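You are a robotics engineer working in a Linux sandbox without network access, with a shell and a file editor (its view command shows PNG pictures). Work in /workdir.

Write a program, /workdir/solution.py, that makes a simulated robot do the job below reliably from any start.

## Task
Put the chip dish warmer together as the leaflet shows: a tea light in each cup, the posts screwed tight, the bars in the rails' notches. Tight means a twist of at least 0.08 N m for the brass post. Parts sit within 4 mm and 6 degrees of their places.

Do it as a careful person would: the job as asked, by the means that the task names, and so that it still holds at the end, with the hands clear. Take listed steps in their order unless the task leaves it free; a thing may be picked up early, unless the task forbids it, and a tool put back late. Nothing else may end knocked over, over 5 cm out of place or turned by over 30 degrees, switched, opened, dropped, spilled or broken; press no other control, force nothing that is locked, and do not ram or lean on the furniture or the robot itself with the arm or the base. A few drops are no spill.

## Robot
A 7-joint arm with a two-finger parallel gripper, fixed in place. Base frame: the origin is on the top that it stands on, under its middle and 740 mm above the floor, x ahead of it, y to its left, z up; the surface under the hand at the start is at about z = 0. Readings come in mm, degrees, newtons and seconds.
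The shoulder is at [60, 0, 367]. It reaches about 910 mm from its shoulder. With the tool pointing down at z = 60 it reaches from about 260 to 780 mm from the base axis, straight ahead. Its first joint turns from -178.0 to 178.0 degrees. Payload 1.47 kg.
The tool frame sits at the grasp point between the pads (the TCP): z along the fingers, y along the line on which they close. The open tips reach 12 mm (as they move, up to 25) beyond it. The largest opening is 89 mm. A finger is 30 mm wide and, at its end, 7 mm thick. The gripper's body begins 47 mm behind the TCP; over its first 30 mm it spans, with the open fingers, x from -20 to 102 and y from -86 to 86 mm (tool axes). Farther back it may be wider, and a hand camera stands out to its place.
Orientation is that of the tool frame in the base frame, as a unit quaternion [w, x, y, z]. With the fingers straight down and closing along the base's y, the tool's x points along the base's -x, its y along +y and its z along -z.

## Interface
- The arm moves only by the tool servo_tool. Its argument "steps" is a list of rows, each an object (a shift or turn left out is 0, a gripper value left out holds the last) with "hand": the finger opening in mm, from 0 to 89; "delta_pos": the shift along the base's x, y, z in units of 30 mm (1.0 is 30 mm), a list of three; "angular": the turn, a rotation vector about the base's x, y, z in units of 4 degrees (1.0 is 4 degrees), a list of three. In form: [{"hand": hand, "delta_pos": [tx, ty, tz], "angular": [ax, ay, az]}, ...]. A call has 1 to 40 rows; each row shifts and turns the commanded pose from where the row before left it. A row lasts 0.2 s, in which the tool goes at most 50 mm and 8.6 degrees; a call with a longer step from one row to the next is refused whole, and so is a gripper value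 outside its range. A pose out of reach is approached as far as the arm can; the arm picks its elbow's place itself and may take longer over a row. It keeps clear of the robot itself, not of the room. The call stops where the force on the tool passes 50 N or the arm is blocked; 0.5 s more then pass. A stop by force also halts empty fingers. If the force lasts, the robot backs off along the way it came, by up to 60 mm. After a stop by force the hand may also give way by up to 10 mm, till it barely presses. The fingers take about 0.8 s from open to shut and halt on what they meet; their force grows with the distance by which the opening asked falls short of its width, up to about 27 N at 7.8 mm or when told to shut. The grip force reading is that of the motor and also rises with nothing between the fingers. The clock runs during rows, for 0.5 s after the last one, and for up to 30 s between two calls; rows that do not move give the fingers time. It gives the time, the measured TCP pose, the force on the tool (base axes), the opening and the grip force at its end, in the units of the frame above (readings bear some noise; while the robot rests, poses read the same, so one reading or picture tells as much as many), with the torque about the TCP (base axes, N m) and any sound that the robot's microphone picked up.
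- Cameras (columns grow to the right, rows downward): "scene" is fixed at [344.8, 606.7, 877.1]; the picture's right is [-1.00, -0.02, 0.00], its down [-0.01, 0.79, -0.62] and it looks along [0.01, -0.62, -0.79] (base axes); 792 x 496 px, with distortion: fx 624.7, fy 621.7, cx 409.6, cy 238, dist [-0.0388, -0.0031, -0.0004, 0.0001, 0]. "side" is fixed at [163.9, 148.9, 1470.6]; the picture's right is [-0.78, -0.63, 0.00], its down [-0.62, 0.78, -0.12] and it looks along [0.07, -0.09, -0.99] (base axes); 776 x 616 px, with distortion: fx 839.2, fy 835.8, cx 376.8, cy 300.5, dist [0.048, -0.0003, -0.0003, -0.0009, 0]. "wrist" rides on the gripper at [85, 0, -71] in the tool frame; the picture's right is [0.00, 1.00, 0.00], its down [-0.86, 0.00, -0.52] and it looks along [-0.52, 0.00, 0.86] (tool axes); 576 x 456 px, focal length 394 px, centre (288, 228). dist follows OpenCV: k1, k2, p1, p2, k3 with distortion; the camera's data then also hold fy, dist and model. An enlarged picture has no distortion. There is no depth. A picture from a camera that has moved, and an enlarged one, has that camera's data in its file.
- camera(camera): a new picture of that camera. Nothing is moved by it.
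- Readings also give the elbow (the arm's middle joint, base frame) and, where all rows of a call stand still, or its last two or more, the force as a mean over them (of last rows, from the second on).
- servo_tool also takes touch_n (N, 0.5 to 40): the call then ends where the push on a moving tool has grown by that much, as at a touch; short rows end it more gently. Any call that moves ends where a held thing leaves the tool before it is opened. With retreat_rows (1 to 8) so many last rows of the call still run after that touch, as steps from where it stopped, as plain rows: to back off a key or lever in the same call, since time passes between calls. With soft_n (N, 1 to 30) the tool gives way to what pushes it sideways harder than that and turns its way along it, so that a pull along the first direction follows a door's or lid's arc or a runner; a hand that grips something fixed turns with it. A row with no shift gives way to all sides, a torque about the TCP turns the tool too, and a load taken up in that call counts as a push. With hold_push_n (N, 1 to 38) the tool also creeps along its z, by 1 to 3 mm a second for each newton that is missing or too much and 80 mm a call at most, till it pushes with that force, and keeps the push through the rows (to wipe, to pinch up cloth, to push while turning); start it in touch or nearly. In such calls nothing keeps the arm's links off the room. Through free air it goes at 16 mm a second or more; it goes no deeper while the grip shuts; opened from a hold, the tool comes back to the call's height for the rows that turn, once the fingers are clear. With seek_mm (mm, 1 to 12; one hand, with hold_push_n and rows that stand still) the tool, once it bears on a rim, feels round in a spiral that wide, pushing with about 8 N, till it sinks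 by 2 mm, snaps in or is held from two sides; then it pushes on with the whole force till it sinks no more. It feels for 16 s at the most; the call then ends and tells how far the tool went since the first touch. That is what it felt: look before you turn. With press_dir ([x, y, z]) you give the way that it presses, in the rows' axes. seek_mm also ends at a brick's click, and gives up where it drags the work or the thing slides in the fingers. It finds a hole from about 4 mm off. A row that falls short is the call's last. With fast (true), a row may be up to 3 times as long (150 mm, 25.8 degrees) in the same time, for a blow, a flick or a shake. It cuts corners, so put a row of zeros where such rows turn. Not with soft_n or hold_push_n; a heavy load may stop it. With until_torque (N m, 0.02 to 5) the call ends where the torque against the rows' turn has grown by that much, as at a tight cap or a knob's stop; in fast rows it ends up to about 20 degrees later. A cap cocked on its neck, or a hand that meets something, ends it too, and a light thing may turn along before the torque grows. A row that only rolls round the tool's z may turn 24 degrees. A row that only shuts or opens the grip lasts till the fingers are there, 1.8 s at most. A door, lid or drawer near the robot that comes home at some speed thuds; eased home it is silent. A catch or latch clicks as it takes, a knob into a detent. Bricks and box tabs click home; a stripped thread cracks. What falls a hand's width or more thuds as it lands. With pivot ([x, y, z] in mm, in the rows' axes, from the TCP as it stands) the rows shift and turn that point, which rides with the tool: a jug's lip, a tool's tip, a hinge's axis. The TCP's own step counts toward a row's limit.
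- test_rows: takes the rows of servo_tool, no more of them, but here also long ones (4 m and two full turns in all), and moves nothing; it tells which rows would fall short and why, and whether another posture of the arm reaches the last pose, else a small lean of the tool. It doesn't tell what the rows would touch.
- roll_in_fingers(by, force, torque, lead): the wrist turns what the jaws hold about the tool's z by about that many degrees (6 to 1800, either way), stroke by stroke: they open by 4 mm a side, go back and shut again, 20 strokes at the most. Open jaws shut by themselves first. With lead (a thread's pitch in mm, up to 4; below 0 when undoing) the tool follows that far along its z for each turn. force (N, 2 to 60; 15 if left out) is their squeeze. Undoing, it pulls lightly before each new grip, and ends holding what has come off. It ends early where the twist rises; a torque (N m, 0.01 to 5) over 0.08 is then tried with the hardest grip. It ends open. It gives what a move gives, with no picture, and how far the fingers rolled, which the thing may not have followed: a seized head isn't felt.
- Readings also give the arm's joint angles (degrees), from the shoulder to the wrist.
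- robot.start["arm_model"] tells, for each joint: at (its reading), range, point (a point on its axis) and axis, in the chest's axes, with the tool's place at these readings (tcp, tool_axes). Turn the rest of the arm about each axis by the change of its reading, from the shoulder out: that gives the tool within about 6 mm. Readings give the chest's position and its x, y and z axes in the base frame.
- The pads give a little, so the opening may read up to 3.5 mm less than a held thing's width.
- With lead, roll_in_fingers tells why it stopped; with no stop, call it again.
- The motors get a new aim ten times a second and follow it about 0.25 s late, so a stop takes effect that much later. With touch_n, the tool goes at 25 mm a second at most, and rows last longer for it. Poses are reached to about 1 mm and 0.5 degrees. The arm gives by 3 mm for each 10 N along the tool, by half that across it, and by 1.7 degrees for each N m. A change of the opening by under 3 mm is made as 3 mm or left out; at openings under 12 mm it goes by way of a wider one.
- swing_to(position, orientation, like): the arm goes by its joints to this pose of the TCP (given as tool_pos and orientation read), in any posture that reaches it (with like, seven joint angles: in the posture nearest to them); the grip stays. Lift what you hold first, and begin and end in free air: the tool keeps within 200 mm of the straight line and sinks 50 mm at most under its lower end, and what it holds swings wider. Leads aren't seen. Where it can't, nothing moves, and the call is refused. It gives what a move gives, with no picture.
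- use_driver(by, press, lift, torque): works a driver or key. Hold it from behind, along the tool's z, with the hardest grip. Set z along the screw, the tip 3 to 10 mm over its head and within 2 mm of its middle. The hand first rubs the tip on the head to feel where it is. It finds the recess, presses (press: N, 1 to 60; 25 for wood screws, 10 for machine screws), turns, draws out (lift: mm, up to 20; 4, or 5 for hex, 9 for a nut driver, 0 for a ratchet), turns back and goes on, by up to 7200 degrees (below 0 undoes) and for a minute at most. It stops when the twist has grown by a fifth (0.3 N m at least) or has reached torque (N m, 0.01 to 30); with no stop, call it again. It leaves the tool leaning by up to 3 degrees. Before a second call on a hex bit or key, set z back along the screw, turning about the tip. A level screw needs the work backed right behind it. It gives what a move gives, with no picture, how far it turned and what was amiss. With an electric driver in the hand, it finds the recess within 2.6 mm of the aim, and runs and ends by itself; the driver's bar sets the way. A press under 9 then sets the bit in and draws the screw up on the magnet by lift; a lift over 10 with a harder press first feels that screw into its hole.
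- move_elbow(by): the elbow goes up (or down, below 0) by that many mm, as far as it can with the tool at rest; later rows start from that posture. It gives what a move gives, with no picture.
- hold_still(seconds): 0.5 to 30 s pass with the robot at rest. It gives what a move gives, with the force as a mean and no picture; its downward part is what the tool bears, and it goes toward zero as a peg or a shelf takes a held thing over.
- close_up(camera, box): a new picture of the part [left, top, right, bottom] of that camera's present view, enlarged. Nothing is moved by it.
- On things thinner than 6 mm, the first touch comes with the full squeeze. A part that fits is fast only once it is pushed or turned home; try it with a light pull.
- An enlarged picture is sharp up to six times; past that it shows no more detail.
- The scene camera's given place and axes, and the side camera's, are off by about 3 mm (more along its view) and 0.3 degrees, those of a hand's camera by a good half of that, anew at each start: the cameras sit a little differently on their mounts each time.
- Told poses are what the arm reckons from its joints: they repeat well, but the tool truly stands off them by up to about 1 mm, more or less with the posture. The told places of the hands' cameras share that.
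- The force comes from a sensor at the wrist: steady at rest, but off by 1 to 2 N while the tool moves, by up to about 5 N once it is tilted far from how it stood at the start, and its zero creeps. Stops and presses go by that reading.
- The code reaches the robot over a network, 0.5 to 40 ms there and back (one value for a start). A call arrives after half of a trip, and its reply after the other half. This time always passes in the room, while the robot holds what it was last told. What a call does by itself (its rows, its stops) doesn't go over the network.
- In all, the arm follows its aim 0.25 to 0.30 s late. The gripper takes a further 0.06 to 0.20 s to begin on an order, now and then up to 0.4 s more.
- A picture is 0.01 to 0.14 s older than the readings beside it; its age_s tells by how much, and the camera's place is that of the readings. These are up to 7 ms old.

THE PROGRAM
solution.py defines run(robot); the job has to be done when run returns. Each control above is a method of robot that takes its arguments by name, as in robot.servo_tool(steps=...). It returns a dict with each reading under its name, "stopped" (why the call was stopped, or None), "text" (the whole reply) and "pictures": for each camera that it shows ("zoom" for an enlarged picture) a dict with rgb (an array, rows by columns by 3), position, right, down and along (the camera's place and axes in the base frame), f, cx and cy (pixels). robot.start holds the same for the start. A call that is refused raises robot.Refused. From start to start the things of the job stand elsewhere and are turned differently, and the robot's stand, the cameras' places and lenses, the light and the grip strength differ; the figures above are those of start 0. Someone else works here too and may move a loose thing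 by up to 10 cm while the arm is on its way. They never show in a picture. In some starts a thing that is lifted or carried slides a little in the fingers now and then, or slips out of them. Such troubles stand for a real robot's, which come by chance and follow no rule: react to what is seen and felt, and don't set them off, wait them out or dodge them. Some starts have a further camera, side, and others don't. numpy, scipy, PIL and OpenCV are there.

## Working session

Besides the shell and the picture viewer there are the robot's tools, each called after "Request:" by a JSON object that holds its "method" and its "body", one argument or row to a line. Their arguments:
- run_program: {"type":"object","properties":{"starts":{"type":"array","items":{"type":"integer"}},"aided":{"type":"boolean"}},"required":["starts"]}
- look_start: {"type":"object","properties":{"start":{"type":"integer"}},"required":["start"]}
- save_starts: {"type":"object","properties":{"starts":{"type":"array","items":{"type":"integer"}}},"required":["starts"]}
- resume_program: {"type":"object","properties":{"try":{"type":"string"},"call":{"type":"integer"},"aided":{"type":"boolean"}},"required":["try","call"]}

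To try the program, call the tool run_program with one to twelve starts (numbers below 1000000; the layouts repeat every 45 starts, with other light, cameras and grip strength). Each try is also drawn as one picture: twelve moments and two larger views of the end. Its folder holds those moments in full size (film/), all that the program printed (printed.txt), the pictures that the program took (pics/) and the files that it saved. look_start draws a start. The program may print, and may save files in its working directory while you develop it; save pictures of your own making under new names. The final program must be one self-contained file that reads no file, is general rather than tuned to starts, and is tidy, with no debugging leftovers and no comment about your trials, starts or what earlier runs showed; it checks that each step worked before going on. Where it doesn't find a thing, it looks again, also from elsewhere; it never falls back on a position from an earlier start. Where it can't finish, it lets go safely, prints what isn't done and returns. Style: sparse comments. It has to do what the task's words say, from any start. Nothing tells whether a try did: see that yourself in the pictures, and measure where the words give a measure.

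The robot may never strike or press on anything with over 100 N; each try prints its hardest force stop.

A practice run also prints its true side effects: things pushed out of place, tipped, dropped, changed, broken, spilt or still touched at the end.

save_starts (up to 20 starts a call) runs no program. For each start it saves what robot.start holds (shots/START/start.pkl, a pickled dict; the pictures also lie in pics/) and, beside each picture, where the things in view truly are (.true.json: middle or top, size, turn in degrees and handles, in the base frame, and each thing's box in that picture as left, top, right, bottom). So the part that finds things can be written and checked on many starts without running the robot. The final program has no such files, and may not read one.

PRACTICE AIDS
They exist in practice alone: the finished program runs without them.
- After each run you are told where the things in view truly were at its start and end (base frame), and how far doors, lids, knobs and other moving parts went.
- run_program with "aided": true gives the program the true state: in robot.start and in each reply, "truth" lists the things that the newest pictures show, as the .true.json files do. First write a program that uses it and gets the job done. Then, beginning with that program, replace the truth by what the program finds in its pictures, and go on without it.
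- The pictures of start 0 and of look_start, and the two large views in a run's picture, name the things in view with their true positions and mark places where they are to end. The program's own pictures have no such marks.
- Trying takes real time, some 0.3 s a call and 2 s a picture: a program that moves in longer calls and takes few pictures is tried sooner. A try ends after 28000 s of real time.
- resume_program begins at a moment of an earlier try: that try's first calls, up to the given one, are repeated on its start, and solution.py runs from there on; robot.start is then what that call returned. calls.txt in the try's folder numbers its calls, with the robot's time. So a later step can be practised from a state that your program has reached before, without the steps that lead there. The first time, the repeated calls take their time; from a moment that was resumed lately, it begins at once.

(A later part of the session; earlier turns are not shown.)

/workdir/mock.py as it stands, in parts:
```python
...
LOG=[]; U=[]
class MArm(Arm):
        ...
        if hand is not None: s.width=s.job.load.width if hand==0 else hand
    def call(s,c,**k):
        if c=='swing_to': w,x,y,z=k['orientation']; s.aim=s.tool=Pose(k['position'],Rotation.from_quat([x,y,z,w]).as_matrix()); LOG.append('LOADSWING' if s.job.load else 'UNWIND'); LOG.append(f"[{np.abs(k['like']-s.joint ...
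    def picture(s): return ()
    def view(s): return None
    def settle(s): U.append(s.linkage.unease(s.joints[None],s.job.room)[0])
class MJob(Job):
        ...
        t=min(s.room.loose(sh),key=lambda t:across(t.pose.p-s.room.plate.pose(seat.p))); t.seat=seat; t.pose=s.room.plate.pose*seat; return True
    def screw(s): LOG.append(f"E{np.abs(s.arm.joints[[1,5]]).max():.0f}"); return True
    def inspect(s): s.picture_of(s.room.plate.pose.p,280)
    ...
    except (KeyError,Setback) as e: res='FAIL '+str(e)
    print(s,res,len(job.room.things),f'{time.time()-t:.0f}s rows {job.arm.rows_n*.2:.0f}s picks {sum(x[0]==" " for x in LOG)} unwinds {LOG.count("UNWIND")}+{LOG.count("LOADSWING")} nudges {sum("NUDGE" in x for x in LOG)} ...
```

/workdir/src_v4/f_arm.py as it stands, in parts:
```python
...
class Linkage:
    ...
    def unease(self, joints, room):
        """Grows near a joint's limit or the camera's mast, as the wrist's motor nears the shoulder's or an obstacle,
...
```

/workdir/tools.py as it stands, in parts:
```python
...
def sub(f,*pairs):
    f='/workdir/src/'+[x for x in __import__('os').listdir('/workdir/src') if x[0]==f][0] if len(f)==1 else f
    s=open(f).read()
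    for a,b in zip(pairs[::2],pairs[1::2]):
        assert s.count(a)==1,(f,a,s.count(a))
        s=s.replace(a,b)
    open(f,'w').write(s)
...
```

```bash
cd /workdir && python3 - <<'EOF'
from tools import *
sub('/workdir/mock.py',"""    def call(s,c,**k):
""","""    def call(s,c,**k):
        if c=='swing_to':
            d=np.abs(k['like']-s.joints)
            if d[2]>200 or s.job.load and d[2]>140: LOG.append('REF'); return False
""","""LOG.append(f"E{np.abs(s.arm.joints[[1,5]]).max():.0f}")""","""LOG.append(f"E{np.abs(s.arm.joints[[1,5]]).max():.0f}/{s.arm.linkage.unease(s.arm.joints[None],s.room)[0]:.0f}")""",
"""nudges {""","""refused {LOG.count("REF")} nudges {""")
EOF
export OMP_NUM_THREADS=1 OPENBLAS_NUM_THREADS=1; (python3 mock.py $(seq 0 2 44) > m0.txt 2>&1 & python3 mock.py $(seq 1 2 44) > m1.txt 2>&1; wait); cat m0.txt m1.txt | sort -n | sed "s/[',]//g" > mock_before.txt; awk '{print}' mock_before.txt | cut -c1-150
```

```text
0 ok 16 17s rows 295s picks 25 unwinds 8+0 refused 3 nudges 0 limits 0 U [1.8 4.5 6.3] [E56/0 E53/0 E60/0 E71/0] 
1 ok 16 19s rows 296s picks 25 unwinds 9+0 refused 0 nudges 0 limits 0 U [3.4 4.3 6. ] [E54/0 E52/0 E59/0 E48/0] 
2 ok 16 17s rows 279s picks 23 unwinds 13+0 refused 0 nudges 0 limits 0 U [0.4 0.5 3.4] [E56/0 E54/0 E55/0 E67/0] 
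3 ok 16 17s rows 270s picks 23 unwinds 6+0 refused 0 nudges 0 limits 0 U [1.  1.2 2.2] [E52/0 E54/0 E66/0 E58/0] 
4 ok 16 17s rows 292s picks 24 unwinds 8+0 refused 0 nudges 0 limits 0 U [1.2 1.4 2.1] [E58/0 E53/0 E54/0 E58/0] 
5 ok 16 13s rows 254s picks 22 unwinds 7+0 refused 0 nudges 0 limits 0 U [0.9 1.2 1.6] [E60/0 E57/0 E55/0 E67/0] 
6 ok 16 16s rows 291s picks 24 unwinds 11+0 refused 7 nudges 0 limits 0 U [0.3 0.4 1.7] [E56/0 E52/0 E66/0 E67/0] 
7 ok 16 17s rows 282s picks 24 unwinds 8+0 refused 4 nudges 0 limits 0 U [2.3 3.6 5.2] [E57/0 E53/0 E51/0 E61/0] 
8 ok 16 17s rows 297s picks 23 unwinds 11+0 refused 29 nudges 0 limits 0 U [ 2.4  9.3 18. ] [E63/0 E61/0 E44/0 E80/9] 
9 ok 16 15s rows 283s picks 24 unwinds 7+0 refused 0 nudges 0 limits 0 U [0.7 1.1 1.3] [E53/0 E54/0 E56/0 E56/0] 
10 ok 16 18s rows 303s picks 25 unwinds 9+0 refused 0 nudges 0 limits 0 U [0.8 1.3 1.3] [E38/0 E54/0 E70/0 E68/0] 
11 ok 16 15s rows 281s picks 23 unwinds 11+1 refused 0 nudges 0 limits 0 U [ 0.8  0.9 10.6] [E56/0 E53/0 E51/0 E63/0] 
12 ok 16 18s rows 295s picks 24 unwinds 9+0 refused 0 nudges 0 limits 0 U [0.4 0.4 0.9] [E57/0 E54/0 E51/0 E67/0] 
13 ok 16 20s rows 287s picks 24 unwinds 8+0 refused 0 nudges 0 limits 0 U [1.  1.1 1.3] [E58/0 E53/0 E53/0 E57/0] 
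14 ok 16 13s rows 268s picks 23 unwinds 9+0 refused 0 nudges 0 limits 0 U [1.  1.3 1.8] [E52/0 E54/0 E52/0 E59/0] 
15 ok 16 16s rows 310s picks 26 unwinds 8+0 refused 0 nudges 0 limits 0 U [1.1 1.5 2.9] [E55/0 E53/0 E54/0 E70/0] 
16 ok 16 18s rows 267s picks 22 unwinds 10+0 refused 0 nudges 0 limits 0 U [0.5 1.1 1.5] [E63/0 E51/0 E40/0 E69/0] 
17 ok 16 16s rows 275s picks 23 unwinds 8+0 refused 0 nudges 0 limits 0 U [1.1 1.1 1.1] [E60/0 E54/0 E57/0 E67/0] 
18 ok 16 14s rows 295s picks 25 unwinds 7+0 refused 0 nudges 0 limits 0 U [ 1.3  2.2 10.3] [E58/0 E53/0 E51/0 E58/0] 
19 ok 16 17s rows 288s picks 24 unwinds 9+0 refused 0 nudges 0 limits 0 U [0.5 0.7 0.9] [E38/0 E54/0 E68/0 E58/0] 
20 ok 16 19s rows 314s picks 25 unwinds 8+0 refused 48 nudges 0 limits 0 U [ 5.9 15.6 26.8] [E48/0 E39/0 E50/0 E81/16] 
21 ok 16 14s rows 257s picks 22 unwinds 8+0 refused 0 nudges 0 limits 0 U [0.4 0.5 0.9] [E43/0 E54/0 E56/0 E58/0] 
22 ok 16 18s rows 288s picks 24 unwinds 13+0 refused 0 nudges 0 limits 0 U [0.9 1.7 1.7] [E50/0 E54/0 E56/0 E68/0] 
23 ok 16 20s rows 308s picks 28 unwinds 8+1 refused 0 nudges 0 limits 4 U [ 2.4  4.7 18.9] [E58/0 E71/0 E43/0 E64/0] 
24 ok 16 12s rows 266s picks 23 unwinds 7+0 refused 0 nudges 0 limits 0 U [0.7 0.9 1.3] [E44/0 E53/0 E56/0 E74/0] 
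25 ok 16 13s rows 286s picks 22 unwinds 11+0 refused 0 nudges 0 limits 1 U [0.6 1.  2. ] [E60/0 E62/0 E52/0 E61/0] 
26 ok 16 13s rows 291s picks 25 unwinds 7+0 refused 5 nudges 0 limits 0 U [1.9 2.2 3.2] [E55/0 E54/0 E65/0 E40/0] 
27 ok 16 13s rows 293s picks 25 unwinds 6+0 refused 0 nudges 0 limits 0 U [1.  1.4 2.8] [E67/0 E54/0 E56/0 E63/0] 
28 ok 16 17s rows 302s picks 25 unwinds 8+0 refused 5 nudges 0 limits 0 U [1.2 1.2 2.5] [E50/0 E54/0 E61/0 E58/0] 
29 ok 16 12s rows 268s picks 23 unwinds 7+0 refused 0 nudges 0 limits 0 U [1.2 2.2 2.8] [E72/0 E52/0 E65/0 E57/0] 
30 ok 16 15s rows 287s picks 24 unwinds 9+0 refused 0 nudges 0 limits 0 U [0.4 1.  2.1] [E69/0 E54/0 E45/0 E59/0] 
31 ok 16 14s rows 290s picks 24 unwinds 9+0 refused 0 nudges 0 limits 0 U [1.2 2.2 3.5] [E56/0 E53/0 E42/0 E68/0] 
32 ok 16 13s rows 286s picks 24 unwinds 8+0 refused 0 nudges 0 limits 0 U [1.1 1.5 2.4] [E47/0 E56/0 E42/0 E69/0] 
33 ok 16 17s rows 278s picks 23 unwinds 7+0 refused 7 nudges 0 limits 0 U [1.  1.1 1.5] [E55/0 E60/0 E71/0 E58/0] 
34 ok 16 13s rows 279s picks 23 unwinds 11+0 refused 0 nudges 0 limits 0 U [1.4 2.5 3.4] [E56/0 E54/0 E66/0 E77/0] 
35 ok 16 14s rows 277s picks 23 unwinds 9+0 refused 0 nudges 0 limits 0 U [1.  1.  1.5] [E45/0 E53/0 E70/0 E68/0] 
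36 ok 16 14s rows 297s picks 25 unwinds 9+0 refused 0 nudges 0 limits 0 U [0.5 0.6 1.2] [E64/0 E52/0 E52/0 E69/0] 
37 ok 16 18s rows 307s picks 25 unwinds 10+0 refused 0 nudges 0 limits 0 U [0.4 1.9 2.7] [E53/0 E47/0 E60/0 E70/0] 
38 ok 16 22s rows 307s picks 25 unwinds 11+0 refused 0 nudges 0 limits 0 U [0.1 0.2 0.3] [E54/0 E51/0 E51/0 E70/0] 
39 ok 16 18s rows 291s picks 25 unwinds 5+0 refused 0 nudges 0 limits 0 U [0.9 1.5 1.6] [E57/0 E54/0 E43/0 E63/0] 
40 ok 16 15s rows 272s picks 23 unwinds 10+0 refused 1 nudges 0 limits 0 U [0.4 0.9 1.1] [E61/0 E53/0 E49/0 E48/0] 
41 ok 16 17s rows 272s picks 23 unwinds 7+0 refused 0 nudges 0 limits 0 U [0.9 1.4 1.9] [E46/0 E54/0 E51/0 E58/0] 
42 ok 16 19s rows 291s picks 24 unwinds 12+0 refused 0 nudges 0 limits 0 U [0.4 0.7 1.5] [E56/0 E54/0 E52/0 E65/0] 
43 ok 16 16s rows 294s picks 25 unwinds 6+0 refused 8 nudges 0 limits 0 U [3.1 3.9 4.8] [E69/0 E53/0 E64/0 E57/0] 
44 ok 16 16s rows 286s picks 24 unwinds 6+0 refused 0 nudges 0 limits 0 U [0.7 0.8 1. ] [E59/0 E40/0 E56/0 E58/0] 
```

```bash
cd /workdir && wc -l src/*.py && cat tools.py
```

```text
  109 src/a_geom.py
   69 src/b_shapes.py
   78 src/c_parts.py
  254 src/d_vision.py
  118 src/e_room.py
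  168 src/f_arm.py
  173 src/g_find.py
  249 src/h_plan.py
  290 src/i_handle.py
  296 src/j_job.py
 1804 total
import pickle, json, numpy as np, cv2
def load(s): return pickle.load(open(f'/workdir/shots/{s}/start.pkl','rb'))
def sheet(ims, cols, path, size=None):
    if size: ims=[cv2.resize(i,size,interpolation=cv2.INTER_AREA) for i in ims]
    h=max(i.shape[0] for i in ims); w=max(i.shape[1] for i in ims)
    rows=(len(ims)+cols-1)//cols
    out=np.zeros((rows*h,cols*w,3),np.uint8)
    for k,i in enumerate(ims):
        out[k//cols*h:k//cols*h+i.shape[0],k%cols*w:k%cols*w+i.shape[1]]=i
    cv2.imwrite(path,out[:,:,::-1])
def truth(s):
    T={}
    for c in ('scene','side','wrist'):
        for t in json.load(open(f'/workdir/shots/{s}/pics/000_{c}.true.json'))['things']:
            T[(t['name'],tuple(t['centre']))]=t
    return list(T.values())
def proj(p,P):
    d=np.asarray(P,float)-p['position']; z=d@p['along']; x=d@p['right']/z; y=d@p['down']/z
    if 'dist' in p:
        k1,k2,p1,p2,k3=p['dist']; r=x*x+y*y; g=1+r*(k1+r*(k2+r*k3))
        x,y=x*g+2*p1*x*y+p2*(r+2*x*x), y*g+p1*(r+2*y*y)+2*p2*x*y
    return np.stack([p['f']*x+p['cx'],p.get('fy',p['f'])*y+p['cy']],-1)
def ortho(p,x0,x1,y0,y1,z,res):
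    X,Y=np.meshgrid(np.arange(x0,x1,res),np.arange(y1,y0,-res))
    uv=proj(p,np.stack([X,Y,X*0+z],-1)).astype(np.float32)
    return cv2.remap(p['rgb'],uv[...,0],uv[...,1],cv2.INTER_LINEAR)
def loadpic(f):
    p={k:(np.array(v) if isinstance(v,list) else v) for k,v in json.load(open(f[:-4]+'.json')).items()}
    p['rgb']=cv2.imread(f)[:,:,::-1].copy(); return p
def ortho2(p,o,yaw,u0,u1,v0,v1,z,res,grid=10):
    U,V=np.meshgrid(np.arange(u0,u1,res),np.arange(v1,v0,-res)); c,s=np.cos(np.radians(yaw)),np.sin(np.radians(yaw))
    uv=proj(p,np.stack([o[0]+c*U-s*V,o[1]+s*U+c*V,U*0+z],-1)).astype(np.float32)
    im=cv2.remap(p['rgb'],uv[...,0],uv[...,1],cv2.INTER_LINEAR)
    if grid:
        for u in range(int(np.ceil(u0/grid))*grid,int(u1),grid):
            x=int(round((u-u0)/res)); cv2.line(im,(x,0),(x,8),(0,255,255),1)
            if u%(grid*2)==0: cv2.putText(im,str(u),(x-8,20),0,.35,(0,255,255),1)
        for v in range(int(np.ceil(v0/grid))*grid,int(v1),grid):
            y=int(round((v1-v)/res)); cv2.line(im,(0,y),(8,y),(0,255,255),1)
            if v%(grid*2)==0: cv2.putText(im,str(v),(10,y+4),0,.35,(0,255,255),1)
    return im
def ray(p,u,v):
    d=p['along']+p['right']*(u-p['cx'])/p['f']+p['down']*(v-p['cy'])/p.get('fy',p['f']); return d/np.linalg.norm(d)
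def tri(obs):
    A=np.zeros((3,3));b=np.zeros(3)
    for p,u,v in obs:
        d=ray(p,u,v); M=np.eye(3)-np.outer(d,d); A+=M; b+=M@p['position']
    return np.linalg.solve(A,b)
def onz(p,u,v,z):
    d=ray(p,u,v); return p['position']+d*(z-p['position'][2])/d[2]
def source(*names):
    import glob
    return ''.join(open(f).read() for f in sorted(glob.glob('/workdir/src/*.py')) if not names or f.split('/')[-1][0] in names)
def draw(G,im,view,shape,pose,col=(0,255,255),k=2,step=1.5):
    sp,n,o=G['outline'](shape,pose,view)
    for u,v in view.project(sp): cv2.circle(im,(int(((u+.5)*k-.5)*8),int(((v+.5)*k-.5)*8)),4,col,-1,cv2.LINE_AA,3)
def big(p,k=2,g=.7): return cv2.resize((255*(p['rgb']/255.)**g).astype(np.uint8),None,fx=k,fy=k,interpolation=cv2.INTER_CUBIC)
def build(*extra):
    open('/workdir/solution.py','w').write(source()+''.join(open('/workdir/'+e).read() for e in extra))
def sub(f,*pairs):
    f='/workdir/src/'+[x for x in __import__('os').listdir('/workdir/src') if x[0]==f][0] if len(f)==1 else f
    s=open(f).read()
    for a,b in zip(pairs[::2],pairs[1::2]):
        assert s.count(a)==1,(f,a,s.count(a))
        s=s.replace(a,b)
    open(f,'w').write(s)
def resume(run,call,*extra):
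    st=pickle.load(open(f'/workdir/runs/{run}/state{call}.pkl','rb'))
    open('/workdir/solution.py','w').write(source()+f'\nSTATE={st!r}\nCALL0={call}\n'+''.join(open('/workdir/'+e).read() for e in ('dev_hook.py',)+extra))
def shots(run,pick=None,cols=4,size=(480,380)):
    import glob
    fs=sorted(glob.glob(f'/workdir/runs/{run}/o[0-9]*.jpg'))
    if pick: fs=[f for f in fs if pick(int(f.split('/')[-1][1:5]))]
    sheet([cv2.imread(f)[:,:,::-1] for f in fs],cols,'/workdir/v/a.png',size); return len(fs)
```

```bash
cd /workdir && cat src/i_handle.py
```

```text
# ---------------------------------------------------------------- handling things

SURVEY = [(255, 135), (275, -70), (0, -10), (-280, -60), (-280, 90)]
OUTSKIRTS = [(400, 0), (330, 270), (120, 260), (100, -130), (-120, -130), (-450, 0), (-420, 180)]
SIDES = [(-60, -25, 0), (60, -25, 0), (0, 55, 0)]
OVERHEAD = 45.0
# How a load may have slid along its length.
SLIPS = {BAR: np.outer((-6, -3, 3, 6), X), RAIL: np.outer((-6, -3, 3, 6), X), POST: np.outer(range(-20, 0, 4), Z)}

Load = collections.namedtuple("Load", "thing held width")


class Handler:
    """Looks for things, picks them up and sets them down."""

    def __init__(self, robot):
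        self.robot, self.arm = robot, Arm(robot)
        self.room = self.load = self.grasp = None

    def lowest_part(self, width):
        return self.load.held(self.load.thing.shape.skin) if self.load else fingers(round(width)).corners

    def spare(self, tools, width):
        """The least room round the hand and its load at these poses."""
        skip, part = [self.load.thing] if self.load else [], self.lowest_part(width)
        return min(self.room.clearance(tools, width, skip),
                   self.room.distance(np.vstack([t(part) for t in tools]), skip).min())

    def route(self, goal, width):
        """The lowest path to the goal on which the hand and its load stay clear."""
        arm, part = self.arm, self.lowest_part(width)
        wanted = min(11, self.spare([arm.aim], width) - 2, self.spare([goal], width) - 2)
        nearest = min(215, across(wrist_of(arm.aim)) - 3, across(wrist_of(goal)) - 3)
        lowest = min(arm.aim.p[2], goal.p[2])
        if across(goal.p - arm.aim.p) > 30:
            lowest += max(0, OVERHEAD - min(t.at_height(lowest)(part)[:, 2].min() for t in (arm.aim, goal)))
        best = (min(wanted, 2) - 1, None)
        for rise, bulge in sorted(itertools.product((0, 25, 50, 80, 120, 170, 240), (0, 30, 70, 130)), key=sum):
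            for path in arcs(arm.aim, goal, lowest + rise, bulge):
                tools = in_steps(arm.aim, path, 25) or [goal]
                if best[0] < wanted and min(across(wrist_of(t)) for t in tools) >= nearest:
                    best = max(best, (self.spare(tools, width) - (rise + bulge) / 100, path), key=first)
        return best[1]

    def rise(self, height):
        """Lifts the hand into the open, stepping aside where the arm would meet the robot's body."""
        arm = self.arm
        for way in (0, 90, 0, -90, -90, 180, 0, 90):
            outward = (arm.aim.p - SHOULDER) * [1, 1, 0]
            high = arm.aim.shifted(-max(0, across(outward) - 480) * unit(outward)).at_height(max(arm.aim.p[2], height))
            if not jammed(arm.follow(self.route(high, arm.width) or [high], rest=1)) or arm.tool.p[2] > 200:
                return
            aside = in_steps(arm.aim, [arm.aim.shifted(turn(Z, heading(outward) + way) @ (45, 0, 10))], 10)
            if self.spare(aside, arm.width) > min(2, self.spare([arm.aim], arm.width) - 1):
                arm.follow(aside, touch_n=8)

    def regroup(self, goal, onward, rolling, unease):
        """Swings to a posture high over the goal or to one side of it, if one promises less unease than this."""
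        arm, linkage, way, options = self.arm, self.arm.linkage, heading(goal.p - SHOULDER), []
        for bearing in (way, np.clip(way - 30, -75, 75), np.clip(way + 30, -75, 75)):
            hub = Pose(SHOULDER + turn(Z, bearing) @ (340, 0, -50), facing(bearing))
            postures = linkage.postures(hub)
            costs = linkage.forecast(postures, hub, arcs(hub, goal, goal.p[2] + 40)[0] + onward, rolling, self.room)
            costs += np.abs(postures - arm.joints).max(1) / 150 + abs(bearing - way) / 40
            options += [(cost, hub, posture) for cost, posture in zip(costs, postures) if cost < unease - 1]
        if options:
            self.rise(options[0][1].p[2])
        for _, hub, posture in sorted(options, key=first)[:16]:
            if arm.tool.p[2] < 200 or arm.swing(hub, posture):
                return

    def travel(self, goal, hand=None, onward=(), rolling=False):
        """Goes to the goal, in a posture that also serves for the poses that are to follow."""
        arm, onward = self.arm, list(onward)
        width, bearable = max(hand or 0, arm.width), 9 if self.load else 2.5

        def outlook(path):
            return arm.linkage.forecast(arm.joints[None], arm.aim, path + onward, rolling, self.room)[0]

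        path = self.route(goal, width)
        unease = outlook(path) if path else math.inf
        for _ in range(2):
            if unease > bearable:
                self.regroup(goal, onward, rolling, unease)
                path = self.route(goal, width)
            stopped = arm.follow(path, hand=hand, rest=2) if path else "the way is blocked"
            if stopped and not jammed(stopped):
                break
            unease = math.inf if stopped else outlook([])
            if unease < 2 * bearable:
                break
        if stopped:
            raise Setback(stopped)
        arm.settle()

    def look(self):
        return self.arm.view(*self.arm.picture())

    def picture_of(self, point, distance=340.0, twist=0.0):
        """A picture of the point from as straight above as the arm can take it."""
        options = []
        for lean, side in itertools.product(range(25, -31, -5), (0, -30, 30, -60, 60, -90, 90)):
            R = facing(heading(point - SHOULDER) + twist + side, lean)
            tool = Pose(point - R @ self.arm.mount((0, 0, distance)), R)
            options.append((strain(tool) + abs(lean - 20) / 20 + abs(side) / 60, tool))
        for cost, tool in sorted(options, key=first):
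            if cost < math.inf and self.room.clearance([tool], 89) > 15:
                self.travel(tool, hand=89)
                return self.arm.picture()
        raise Setback("no place to look from")

    def fit_plate(self, view, afresh=False):
        """The plate's pose: near the known one, or wherever the view shows it."""
        room, starts = self.room, [self.room.plate.pose]
        if afresh:
            starts += [fit(PLATE, start, [view], (8, 8, 0.3, 0.05, 0.05, 3))[1]
                       for start in starts + find_plate(view, room.plate.pose)]
            if len(room.installed(RAIL)) == 2:  # they hide most of the plate's outline
                score, pose = best_fit(BOTH_RAILS, starts, [view.without(room.installed(BAR))],
                                       (3, 3, 0.3, 0.05, 0.05, 1.5))
                if score > 0.3:
                    return pose
        view = view.without(room.placed([room.plate]))
        score, pose = best_fit(PLATE_FACE, starts, [view], (2, 2, 0.2, 0.03, 0.03, 0.7), reach=1.6)
        if score < (0.23 if afresh else 0.15) or filled(PLATE_FACE, pose, [view])[0] < 0.75:
            raise Setback("the plate is not where it was")
        return pose

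    def missing(self):
        return collections.Counter(COUNTS) - collections.Counter(t.shape for t in self.room.things)

    def take_stock(self, views):
        """Adds the missing parts that the views show."""
        room = self.room
        for shape, count in self.missing().items():
            known = room.placed([] if shape is BAR else [room.plate]) + room.fixtures()[:2]
            room.things += detect(shape, [view.without(known) for view in views], room, count)

    def views_round(self, point):
        return [self.arm.view(*self.picture_of(point + self.room.board.R @ by, 320)) for by in SIDES]

    def take_stock_of_fallen(self, views, near):
        """Adds missing parts, also those that have fallen onto others."""
        room, known = self.room, len(self.room.things)
        self.take_stock(views)
        for thing in room.things[known:]:
            if perched(thing, room):
                thing.pose = remeasured(thing, views, room)
        for shape in self.missing():
            room.things += detect_perched(shape, views, room, near)

    def search(self, near, shape=None):
        """Looks round, beginning at this point, till no part is missing or one of this shape is at hand."""
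        room = self.room
        spots = [sorted((room.board((u, v, 0)) for u, v in group), key=lambda p: np.linalg.norm(p - near))
                 for group in (SURVEY, OUTSKIRTS)]
        for point in [near] + spots[0] + spots[1]:
            if not self.missing() or room.loose(shape):
                return
            with contextlib.suppress(Setback):
                self.take_stock([self.arm.view(*self.picture_of(point))])

    def refit(self, thing, views):
        """Measures the thing anew; forgets it if it has gone, or has moved between the views."""
        shape, pose = thing.shape, remeasured(thing, views, self.room)
        if not all(plausible(shape, fit(shape, pose, [view], SNUG, reach=1.0)[0], pose, [view]) for view in views):
            self.room.things.remove(thing)
            raise Setback(f"the {shape.name} is not where it was")
        roll = heading(pose.R[2]) - heading(thing.pose.R[2])  # keeps the same side uppermost
        thing.pose = pose * flat(0, 0, 0, roll - wrap(roll, 180) if shape in (BAR, RAIL) else roll)

    def straddle(self, thing, places):
        """Brings the fingers round the thing so that it can go to one of the places."""
        arm, now, from_above = self.arm, None, []
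        if thing.shape is POST and not upright(thing.pose):  # seen end on, its ends look alike
            from_above = [arm.view(*self.picture_of(thing.pose.p, 190))]
            self.refit(thing, from_above)
        for _ in range(4):
            _, tool, details = best_grasp(self.room, thing, places, now)
            if tool is None:
                raise Setback(f"no way to take the {thing.shape.name}")
            width, opening, release = details
            if now and backed(tool).near(now, 10, 9):
                break
            self.grasp, onward = tool, [tool] + arcs(tool, release, release.p[2] + 45)[0]
            self.travel(backed(tool), opening, onward, rolling=to_be_screwed(thing))
            self.refit(thing, [self.look()] + from_above)
            now = arm.aim
        else:
            raise Setback(f"the {thing.shape.name} can't be made out")
        arm.move([backed(tool, 34), tool], step=5, hand=opening, touch_n=6)
        arm.align(tool, 0.4 if to_be_screwed(thing) else 1.3)
        held = arm.tool.inv() * thing.pose
        held.p[1] = (tool.inv() * thing.pose).p[1]
        self.load = Load(thing, held, width)

    def pick(self, thing, places):
        self.straddle(thing, places)
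        arm, low, unloaded = self.arm, self.arm.aim, self.arm.force[2]
        arm.move([low.shifted(20 * Z)], step=10, hand=0, wait=2)
        if not self.holding():
            if thing.shape is BAR and 6 < arm.width < 19:  # it has rolled in the grip
                rolled = Pose(R=turn(X, math.copysign(90, -thing.pose.R[2, 1])))
                self.load = Load(thing, self.load.held * rolled, round(arm.width))
            raise Setback(f"the grip missed the {thing.shape.name}")
        if unloaded - arm.force[2] > 9:
            arm.follow([low], step=4)
            self.let_go(self.load.width + 12)
            raise Setback(f"the {thing.shape.name} is stuck")
        self.grasp = None

    def holding(self):
        return abs(self.arm.width - self.load.width) < 3.6

    def carry(self, places, height):
        """Takes the load to so high over the best of the places; returns that place and the opening for it."""
        thing, held, width = self.load
        _, place, opening = best_release(self.room, thing, held.shifted(1.5 * Z), width, places, self.arm.aim)
        if place is None:
            raise Setback(f"no way to set the {thing.shape.name} down")
        tool = place * held.inv()
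        self.travel(tool.shifted(height * Z), onward=[tool], rolling=to_be_screwed(thing))
        return place, min(opening, width + 15)

    def refit_load(self, view):
        """Measures how the load sits between the fingers."""
        (thing, held, width), tool = self.load, self.arm.tool
        if not self.holding():
            raise Setback(f"the {thing.shape.name} has slipped out")
        view = view.without([(t.shape, t.pose) for t in self.room.things if t.shape is thing.shape and t is not thing])
        tries = [(1.0, held, (2, 0.7, 0.7, 0.3, 0.7, 0.3)), (0.88, held, (6, 0.7, 5, 1.5, 8, 1.5))]
        shape, fits = CLOSE_UP.get(thing.shape, thing.shape), []
        for start in (held * Pose(by) for by in SLIPS.get(thing.shape, ())):
            if thing.shape is not BAR or any(view.sees((tool * start)(head)).all() for head in shape.marks):
                tries.append((0.95, start, (2, 0.7, 1.5, 0.3, 4, 0.3)))
        for share, start, slack in tries:
            score, pose = fit(shape, tool * start, [view], slack, tool.R, reach=slack[0])
            fits.append((share * score, pose))
        score, pose = max(fits, key=first)
        if score > 0.15:
            self.load = Load(thing, tool.inv() * pose, width)
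        thing.pose = tool * self.load.held

    def lower(self, place, height, tolerance=0.4):
        """Lowers the load onto its place, feeling its way for the last `height`; returns how far it stays above."""
        arm, tool = self.arm, place * self.load.held.inv()
        arm.move([tool.shifted((height + 3) * Z)], step=5, touch_n=8)
        arm.align(tool, tolerance)
        stopped = arm.follow([arm.aim.shifted(-(height + 5.5) * Z)], step=1.8, touch_n=4)
        if not self.holding():
            raise Setback(stopped or "the load has slipped out")
        return arm.tool.p[2] - tool.p[2]

    def let_go(self, opening):
        arm, load = self.arm, self.load
        load.thing.pose, self.load = arm.tool * load.held, None
        arm.follow([backed(arm.aim)], step=15, hand=opening, wait=2, rest=1)

    def set_down(self, places):
        place, opening = self.carry(places, 25)
        self.refit_load(self.look())
        self.lower(place, 3, tolerance=2)
        self.let_go(opening)

    def slide(self, thing, places):
        """Presses on the thing's top and draws it along; it follows by a part of the way."""
        arm, before = self.arm, thing.pose.p
        _, tool, shift = best_slide(self.room, thing, places)
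        if tool is None:
            raise Setback(f"no way to move the {thing.shape.name}")
        self.grasp = tool
        self.travel(backed(tool), tips_apart(thing.shape), onward=[tool, tool.shifted(shift)])
        self.refit(thing, [self.look()])
        tool = tool.shifted(thing.pose.p - before)
        arm.follow([backed(tool, 8), backed(tool, -4)], step=4, touch_n=3)
        arm.follow([arm.aim.shifted(shift)], step=3, wait=2, hold_push_n=7)
        arm.aim = arm.tool
        arm.move([backed(arm.aim)], step=15, rest=1)
        view = self.look().without(self.room.placed([thing, self.room.plate]))
        thing.pose = best_fit(thing.shape, [thing.pose.shifted(k / 5 * shift) for k in range(6)], [view], TILTED)[1]

    def relocate(self, thing, places):
        for _ in range(3):
            if best_grasp(self.room, thing, places)[1]:
                break
            self.slide(thing, places)
        self.pick(thing, places)
        self.set_down(places)
```

```bash
cd /workdir && cat src/f_arm.py
```

```text
# ---------------------------------------------------------------- the arm

MAST = np.array([-100.0, 172.0])
JOINT_ROOM = np.array([25, 18, 25, 0, 25, 45, 18])


def jammed(stopped):
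    return bool(stopped) and ("blocked" in stopped or "out of reach" in stopped)


class Linkage:
    """The arm's joints. They follow the tool with the least motion, so that postures can be foreseen.
    All methods work on many postures at once."""

    def __init__(self, start):
        model, chest = start["arm_model"], np.array(start["chest position"])
        self.zero, (self.low, self.high) = np.array(model["at"]), np.transpose(model["range"])
        self.axes, self.points = np.array(model["axis"]), model["point"] + chest
        self.tool = Pose(model["tcp"] + chest, np.transpose(model["tool_axes"]))
        self.stuck = []

    def place(self, joints):
        """The joints' axes and points on them, and the tool's position and axes."""
        R, p = np.tile(np.eye(3), (len(joints), 1, 1)), np.zeros((len(joints), 3))
        axes, points = [], []
        for axis, point, angles in zip(self.axes, self.points, np.radians(joints - self.zero).T):
            axes.append(R @ axis)
            points.append(R @ point + p)
            R = R @ Rotation.from_rotvec(angles[:, None] * axis).as_matrix()
            p = points[-1] - R @ point
        return np.stack(axes, 1), np.stack(points, 1), R @ self.tool.p + p, R @ self.tool.R

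    def toward(self, joints, pose, rounds=2):
        for _ in range(rounds):
            axes, points, p, R = self.place(joints)
            J = np.concatenate([np.cross(axes, p[:, None] - points) / 300, axes], 2)
            error = np.hstack([(pose.p - p) / 300, Rotation.from_matrix(pose.R @ R.transpose(0, 2, 1)).as_rotvec()])
            step = J @ np.linalg.solve(J.transpose(0, 2, 1) @ J + 1e-3 * np.eye(6), error[..., None])
            joints = joints + np.degrees(step[..., 0])
        return joints

    def unease(self, joints, room):
        """Grows near a joint's limit or the camera's mast, as the wrist's motor nears the shoulder's or an obstacle,
        where four joints line up, with the elbow low, and near postures in which the arm has got stuck."""
        axes, points = self.place(joints)[:2]
        shoulder, wrist = (points[:, [k]] + axes[:, [k]] * [[0], [out]] for k, out in ((1, 62), (5, -48)))
        links = np.concatenate([points[:, 2:4], (points[:, [1, 3]] + points[:, [2, 4]]) / 2], 1)
        to_limit = np.minimum(joints - self.low, self.high - joints)
        lacks = [(JOINT_ROOM - to_limit) / 8, (np.minimum(JOINT_ROOM, 10) - to_limit) / 3,
                 (110 - np.linalg.norm(links[..., :2] - MAST, axis=2).min(1)) / 25,
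                 (160 - np.linalg.norm(shoulder[:, None] - wrist[:, :, None], axis=3).min((1, 2))) / 6,
                 (75 - room.headroom(wrist.reshape(-1, 3)).reshape(-1, 2).min(1)) / 6,
                 (32 - np.abs(joints[:, [1, 5]]).max(1)) / 8, (440 - points[:, 3, 2]) / 30]
        lacks += [(25 - np.abs(joints - stuck).max(1)) / 6 for stuck in self.stuck]
        return (np.maximum(np.column_stack(lacks), 0) ** 2).sum(1)

    def forecast(self, joints, start, path, rolling, room):
        """The worst unease on the way. To roll by the last joint alone, the arm has to end well bent."""
        worst = np.zeros(len(joints))
        for pose in in_steps(start, path, 30, 6) or [start]:
            joints = self.toward(joints, pose)
            worst = np.maximum(worst, self.unease(joints, room))
        return worst + rolling * (np.maximum(46 - np.abs(joints[:, [1, 5]]).max(1), 0) / 5) ** 2

    def postures(self, pose):
        """Postures with the elbow all round for a pose with the tool straight down."""
        way = heading(pose.p - SHOULDER)
        guesses = [[way + a, -25 - a * a / 170, -0.8 * a, 140, -0.6 * a, 62 + a * a / 260, a / 2]
                   for a in range(-100, 101, 10)]
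        joints = self.toward(np.array(guesses), pose, 10)
        return wrap(np.vstack([joints, joints * [1, -1, 1, 1, 1, 1, 1] + [180, 0, 180, 0, 0, 0, 0]]))


class Arm:
    """Keeps the measured pose (`tool`) and the commanded one (`aim`), from which rows count."""

    def __init__(self, robot):
        self.robot, self.linkage = robot, Linkage(robot.start)
        self.note(robot.start)
        self.aim = self.tool
        self.mount = self.tool.inv() * camera_of(robot.start["pictures"]["wrist"])

    def note(self, reply):
        w, x, y, z = reply["orientation"]
        self.tool = Pose(reply["tool_pos"], Rotation.from_quat([x, y, z, w]).as_matrix())
        self.width, self.joints = reply["gripper_width"], np.array(reply["joint angles"])
        self.force, self.torque = np.array(reply["wrist_force"]), np.array(reply["wrist_torque"])
        self.reply = reply

    def rows(self, poses):
        return [{"delta_pos": list((b.p - a.p) / 30), "angular": list(turn_vector(b.R @ a.R.T) / 4)}
                for a, b in zip([self.aim] + poses, poses)]

    def follow(self, path, step=49.0, degrees=8.4, hand=None, wait=0, rest=0, **options):
        """Runs through the poses, with still rows before and after; returns why it stopped short, or None."""
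        poses = [self.aim] * wait + (in_steps(self.aim, path, step, degrees) or [self.aim])
        poses += poses[-1:] * rest
        for k in range(0, len(poses), 40):
            part = poses[k:k + 40]
            rows = self.rows(part)
            if hand is not None:
                rows[0]["hand"] = float(hand)
            self.note(self.robot.servo_tool(steps=rows, **options))
            stopped = self.reply["stopped"] or next((key for key in self.reply if "out of reach" in key), None)
            if stopped and "row's line" in stopped:
                way = unit(part[-1].p - self.aim.p)
                self.aim = Pose(part[-1].p + way * (way @ (self.tool.p - part[-1].p)), part[-1].R)
            else:
                self.aim = self.tool if stopped else part[-1]
            if jammed(stopped):
                self.linkage.stuck = self.linkage.stuck[-3:] + [self.joints]
            if stopped:
                return stopped
        return None

    def move(self, path, **options):
        stopped = self.follow(path, **options)
        if stopped:
            raise Setback(stopped)

    def roll(self, by, at, per_row, **options):
        """Goes to a point close by and rolls there about the tool's axis."""
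        start, angles = Pose(at, self.aim.R), np.linspace(0, by, math.ceil(abs(by) / per_row) + 1)
        return self.follow([start * flat(0, 0, 0, angle) for angle in angles], degrees=per_row, **options)

    def align(self, goal, tolerance=0.4):
        """Corrects the aim till the tool is measured to be right over the goal."""
        for _ in range(3):
            error = (goal.p - self.tool.p) * [1, 1, 0]
            if not self.tool.near(Pose(self.tool.p + error, goal.R), tolerance, tolerance):
                self.move([Pose(self.aim.p + error, goal.R @ self.tool.R.T @ self.aim.R)])

    def call(self, control, **arguments):
        """A control that moves the arm by itself; False if it is refused."""
        try:
            self.note(getattr(self.robot, control)(**arguments))
        except self.robot.Refused:
            return False
        self.aim = self.tool
        return True

    def settle(self):
        """In free air: makes sure that the tool is at the aim."""
        if not self.tool.near(self.aim, 2, 1.2):
            goal, self.aim = self.aim, self.tool
            self.move([goal], rest=2)

    def swing(self, goal, like):
        x, y, z, w = Rotation.from_matrix(goal.R).as_quat()
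        return self.call("swing_to", position=list(goal.p), orientation=[w, x, y, z], like=list(like))

    def picture(self):
        return self.robot.camera(camera="wrist")["pictures"]["wrist"], self.tool, self.width

    def view(self, picture, tool, width):
        return View(picture, tool * self.mount).without([(fingers(round(width)), tool), (STAND, Pose())])

    def calibrate(self, pictures):
        """Corrects the camera's place from pictures of the open fingers."""
        views = [View(picture, self.mount) for picture, _, _ in pictures]
        unused = Shape("", None, mirrored(15, 50, 70, -40, -3) + [Box(5, 15, -60, 60, -40, -22)])
        views = [view.without([(unused, Pose())], 0) for view in views]
        starts = [Pose(p) for p in itertools.product((-1.5, 1.5), repeat=3)]
        score, seen = best_fit(OPEN_TIPS, starts, views, (3, 3, 3, 0.01, 0.01, 0.01), reach=2.5)
        if score > 0.2:
            self.mount = self.mount.shifted(-seen.p)
```

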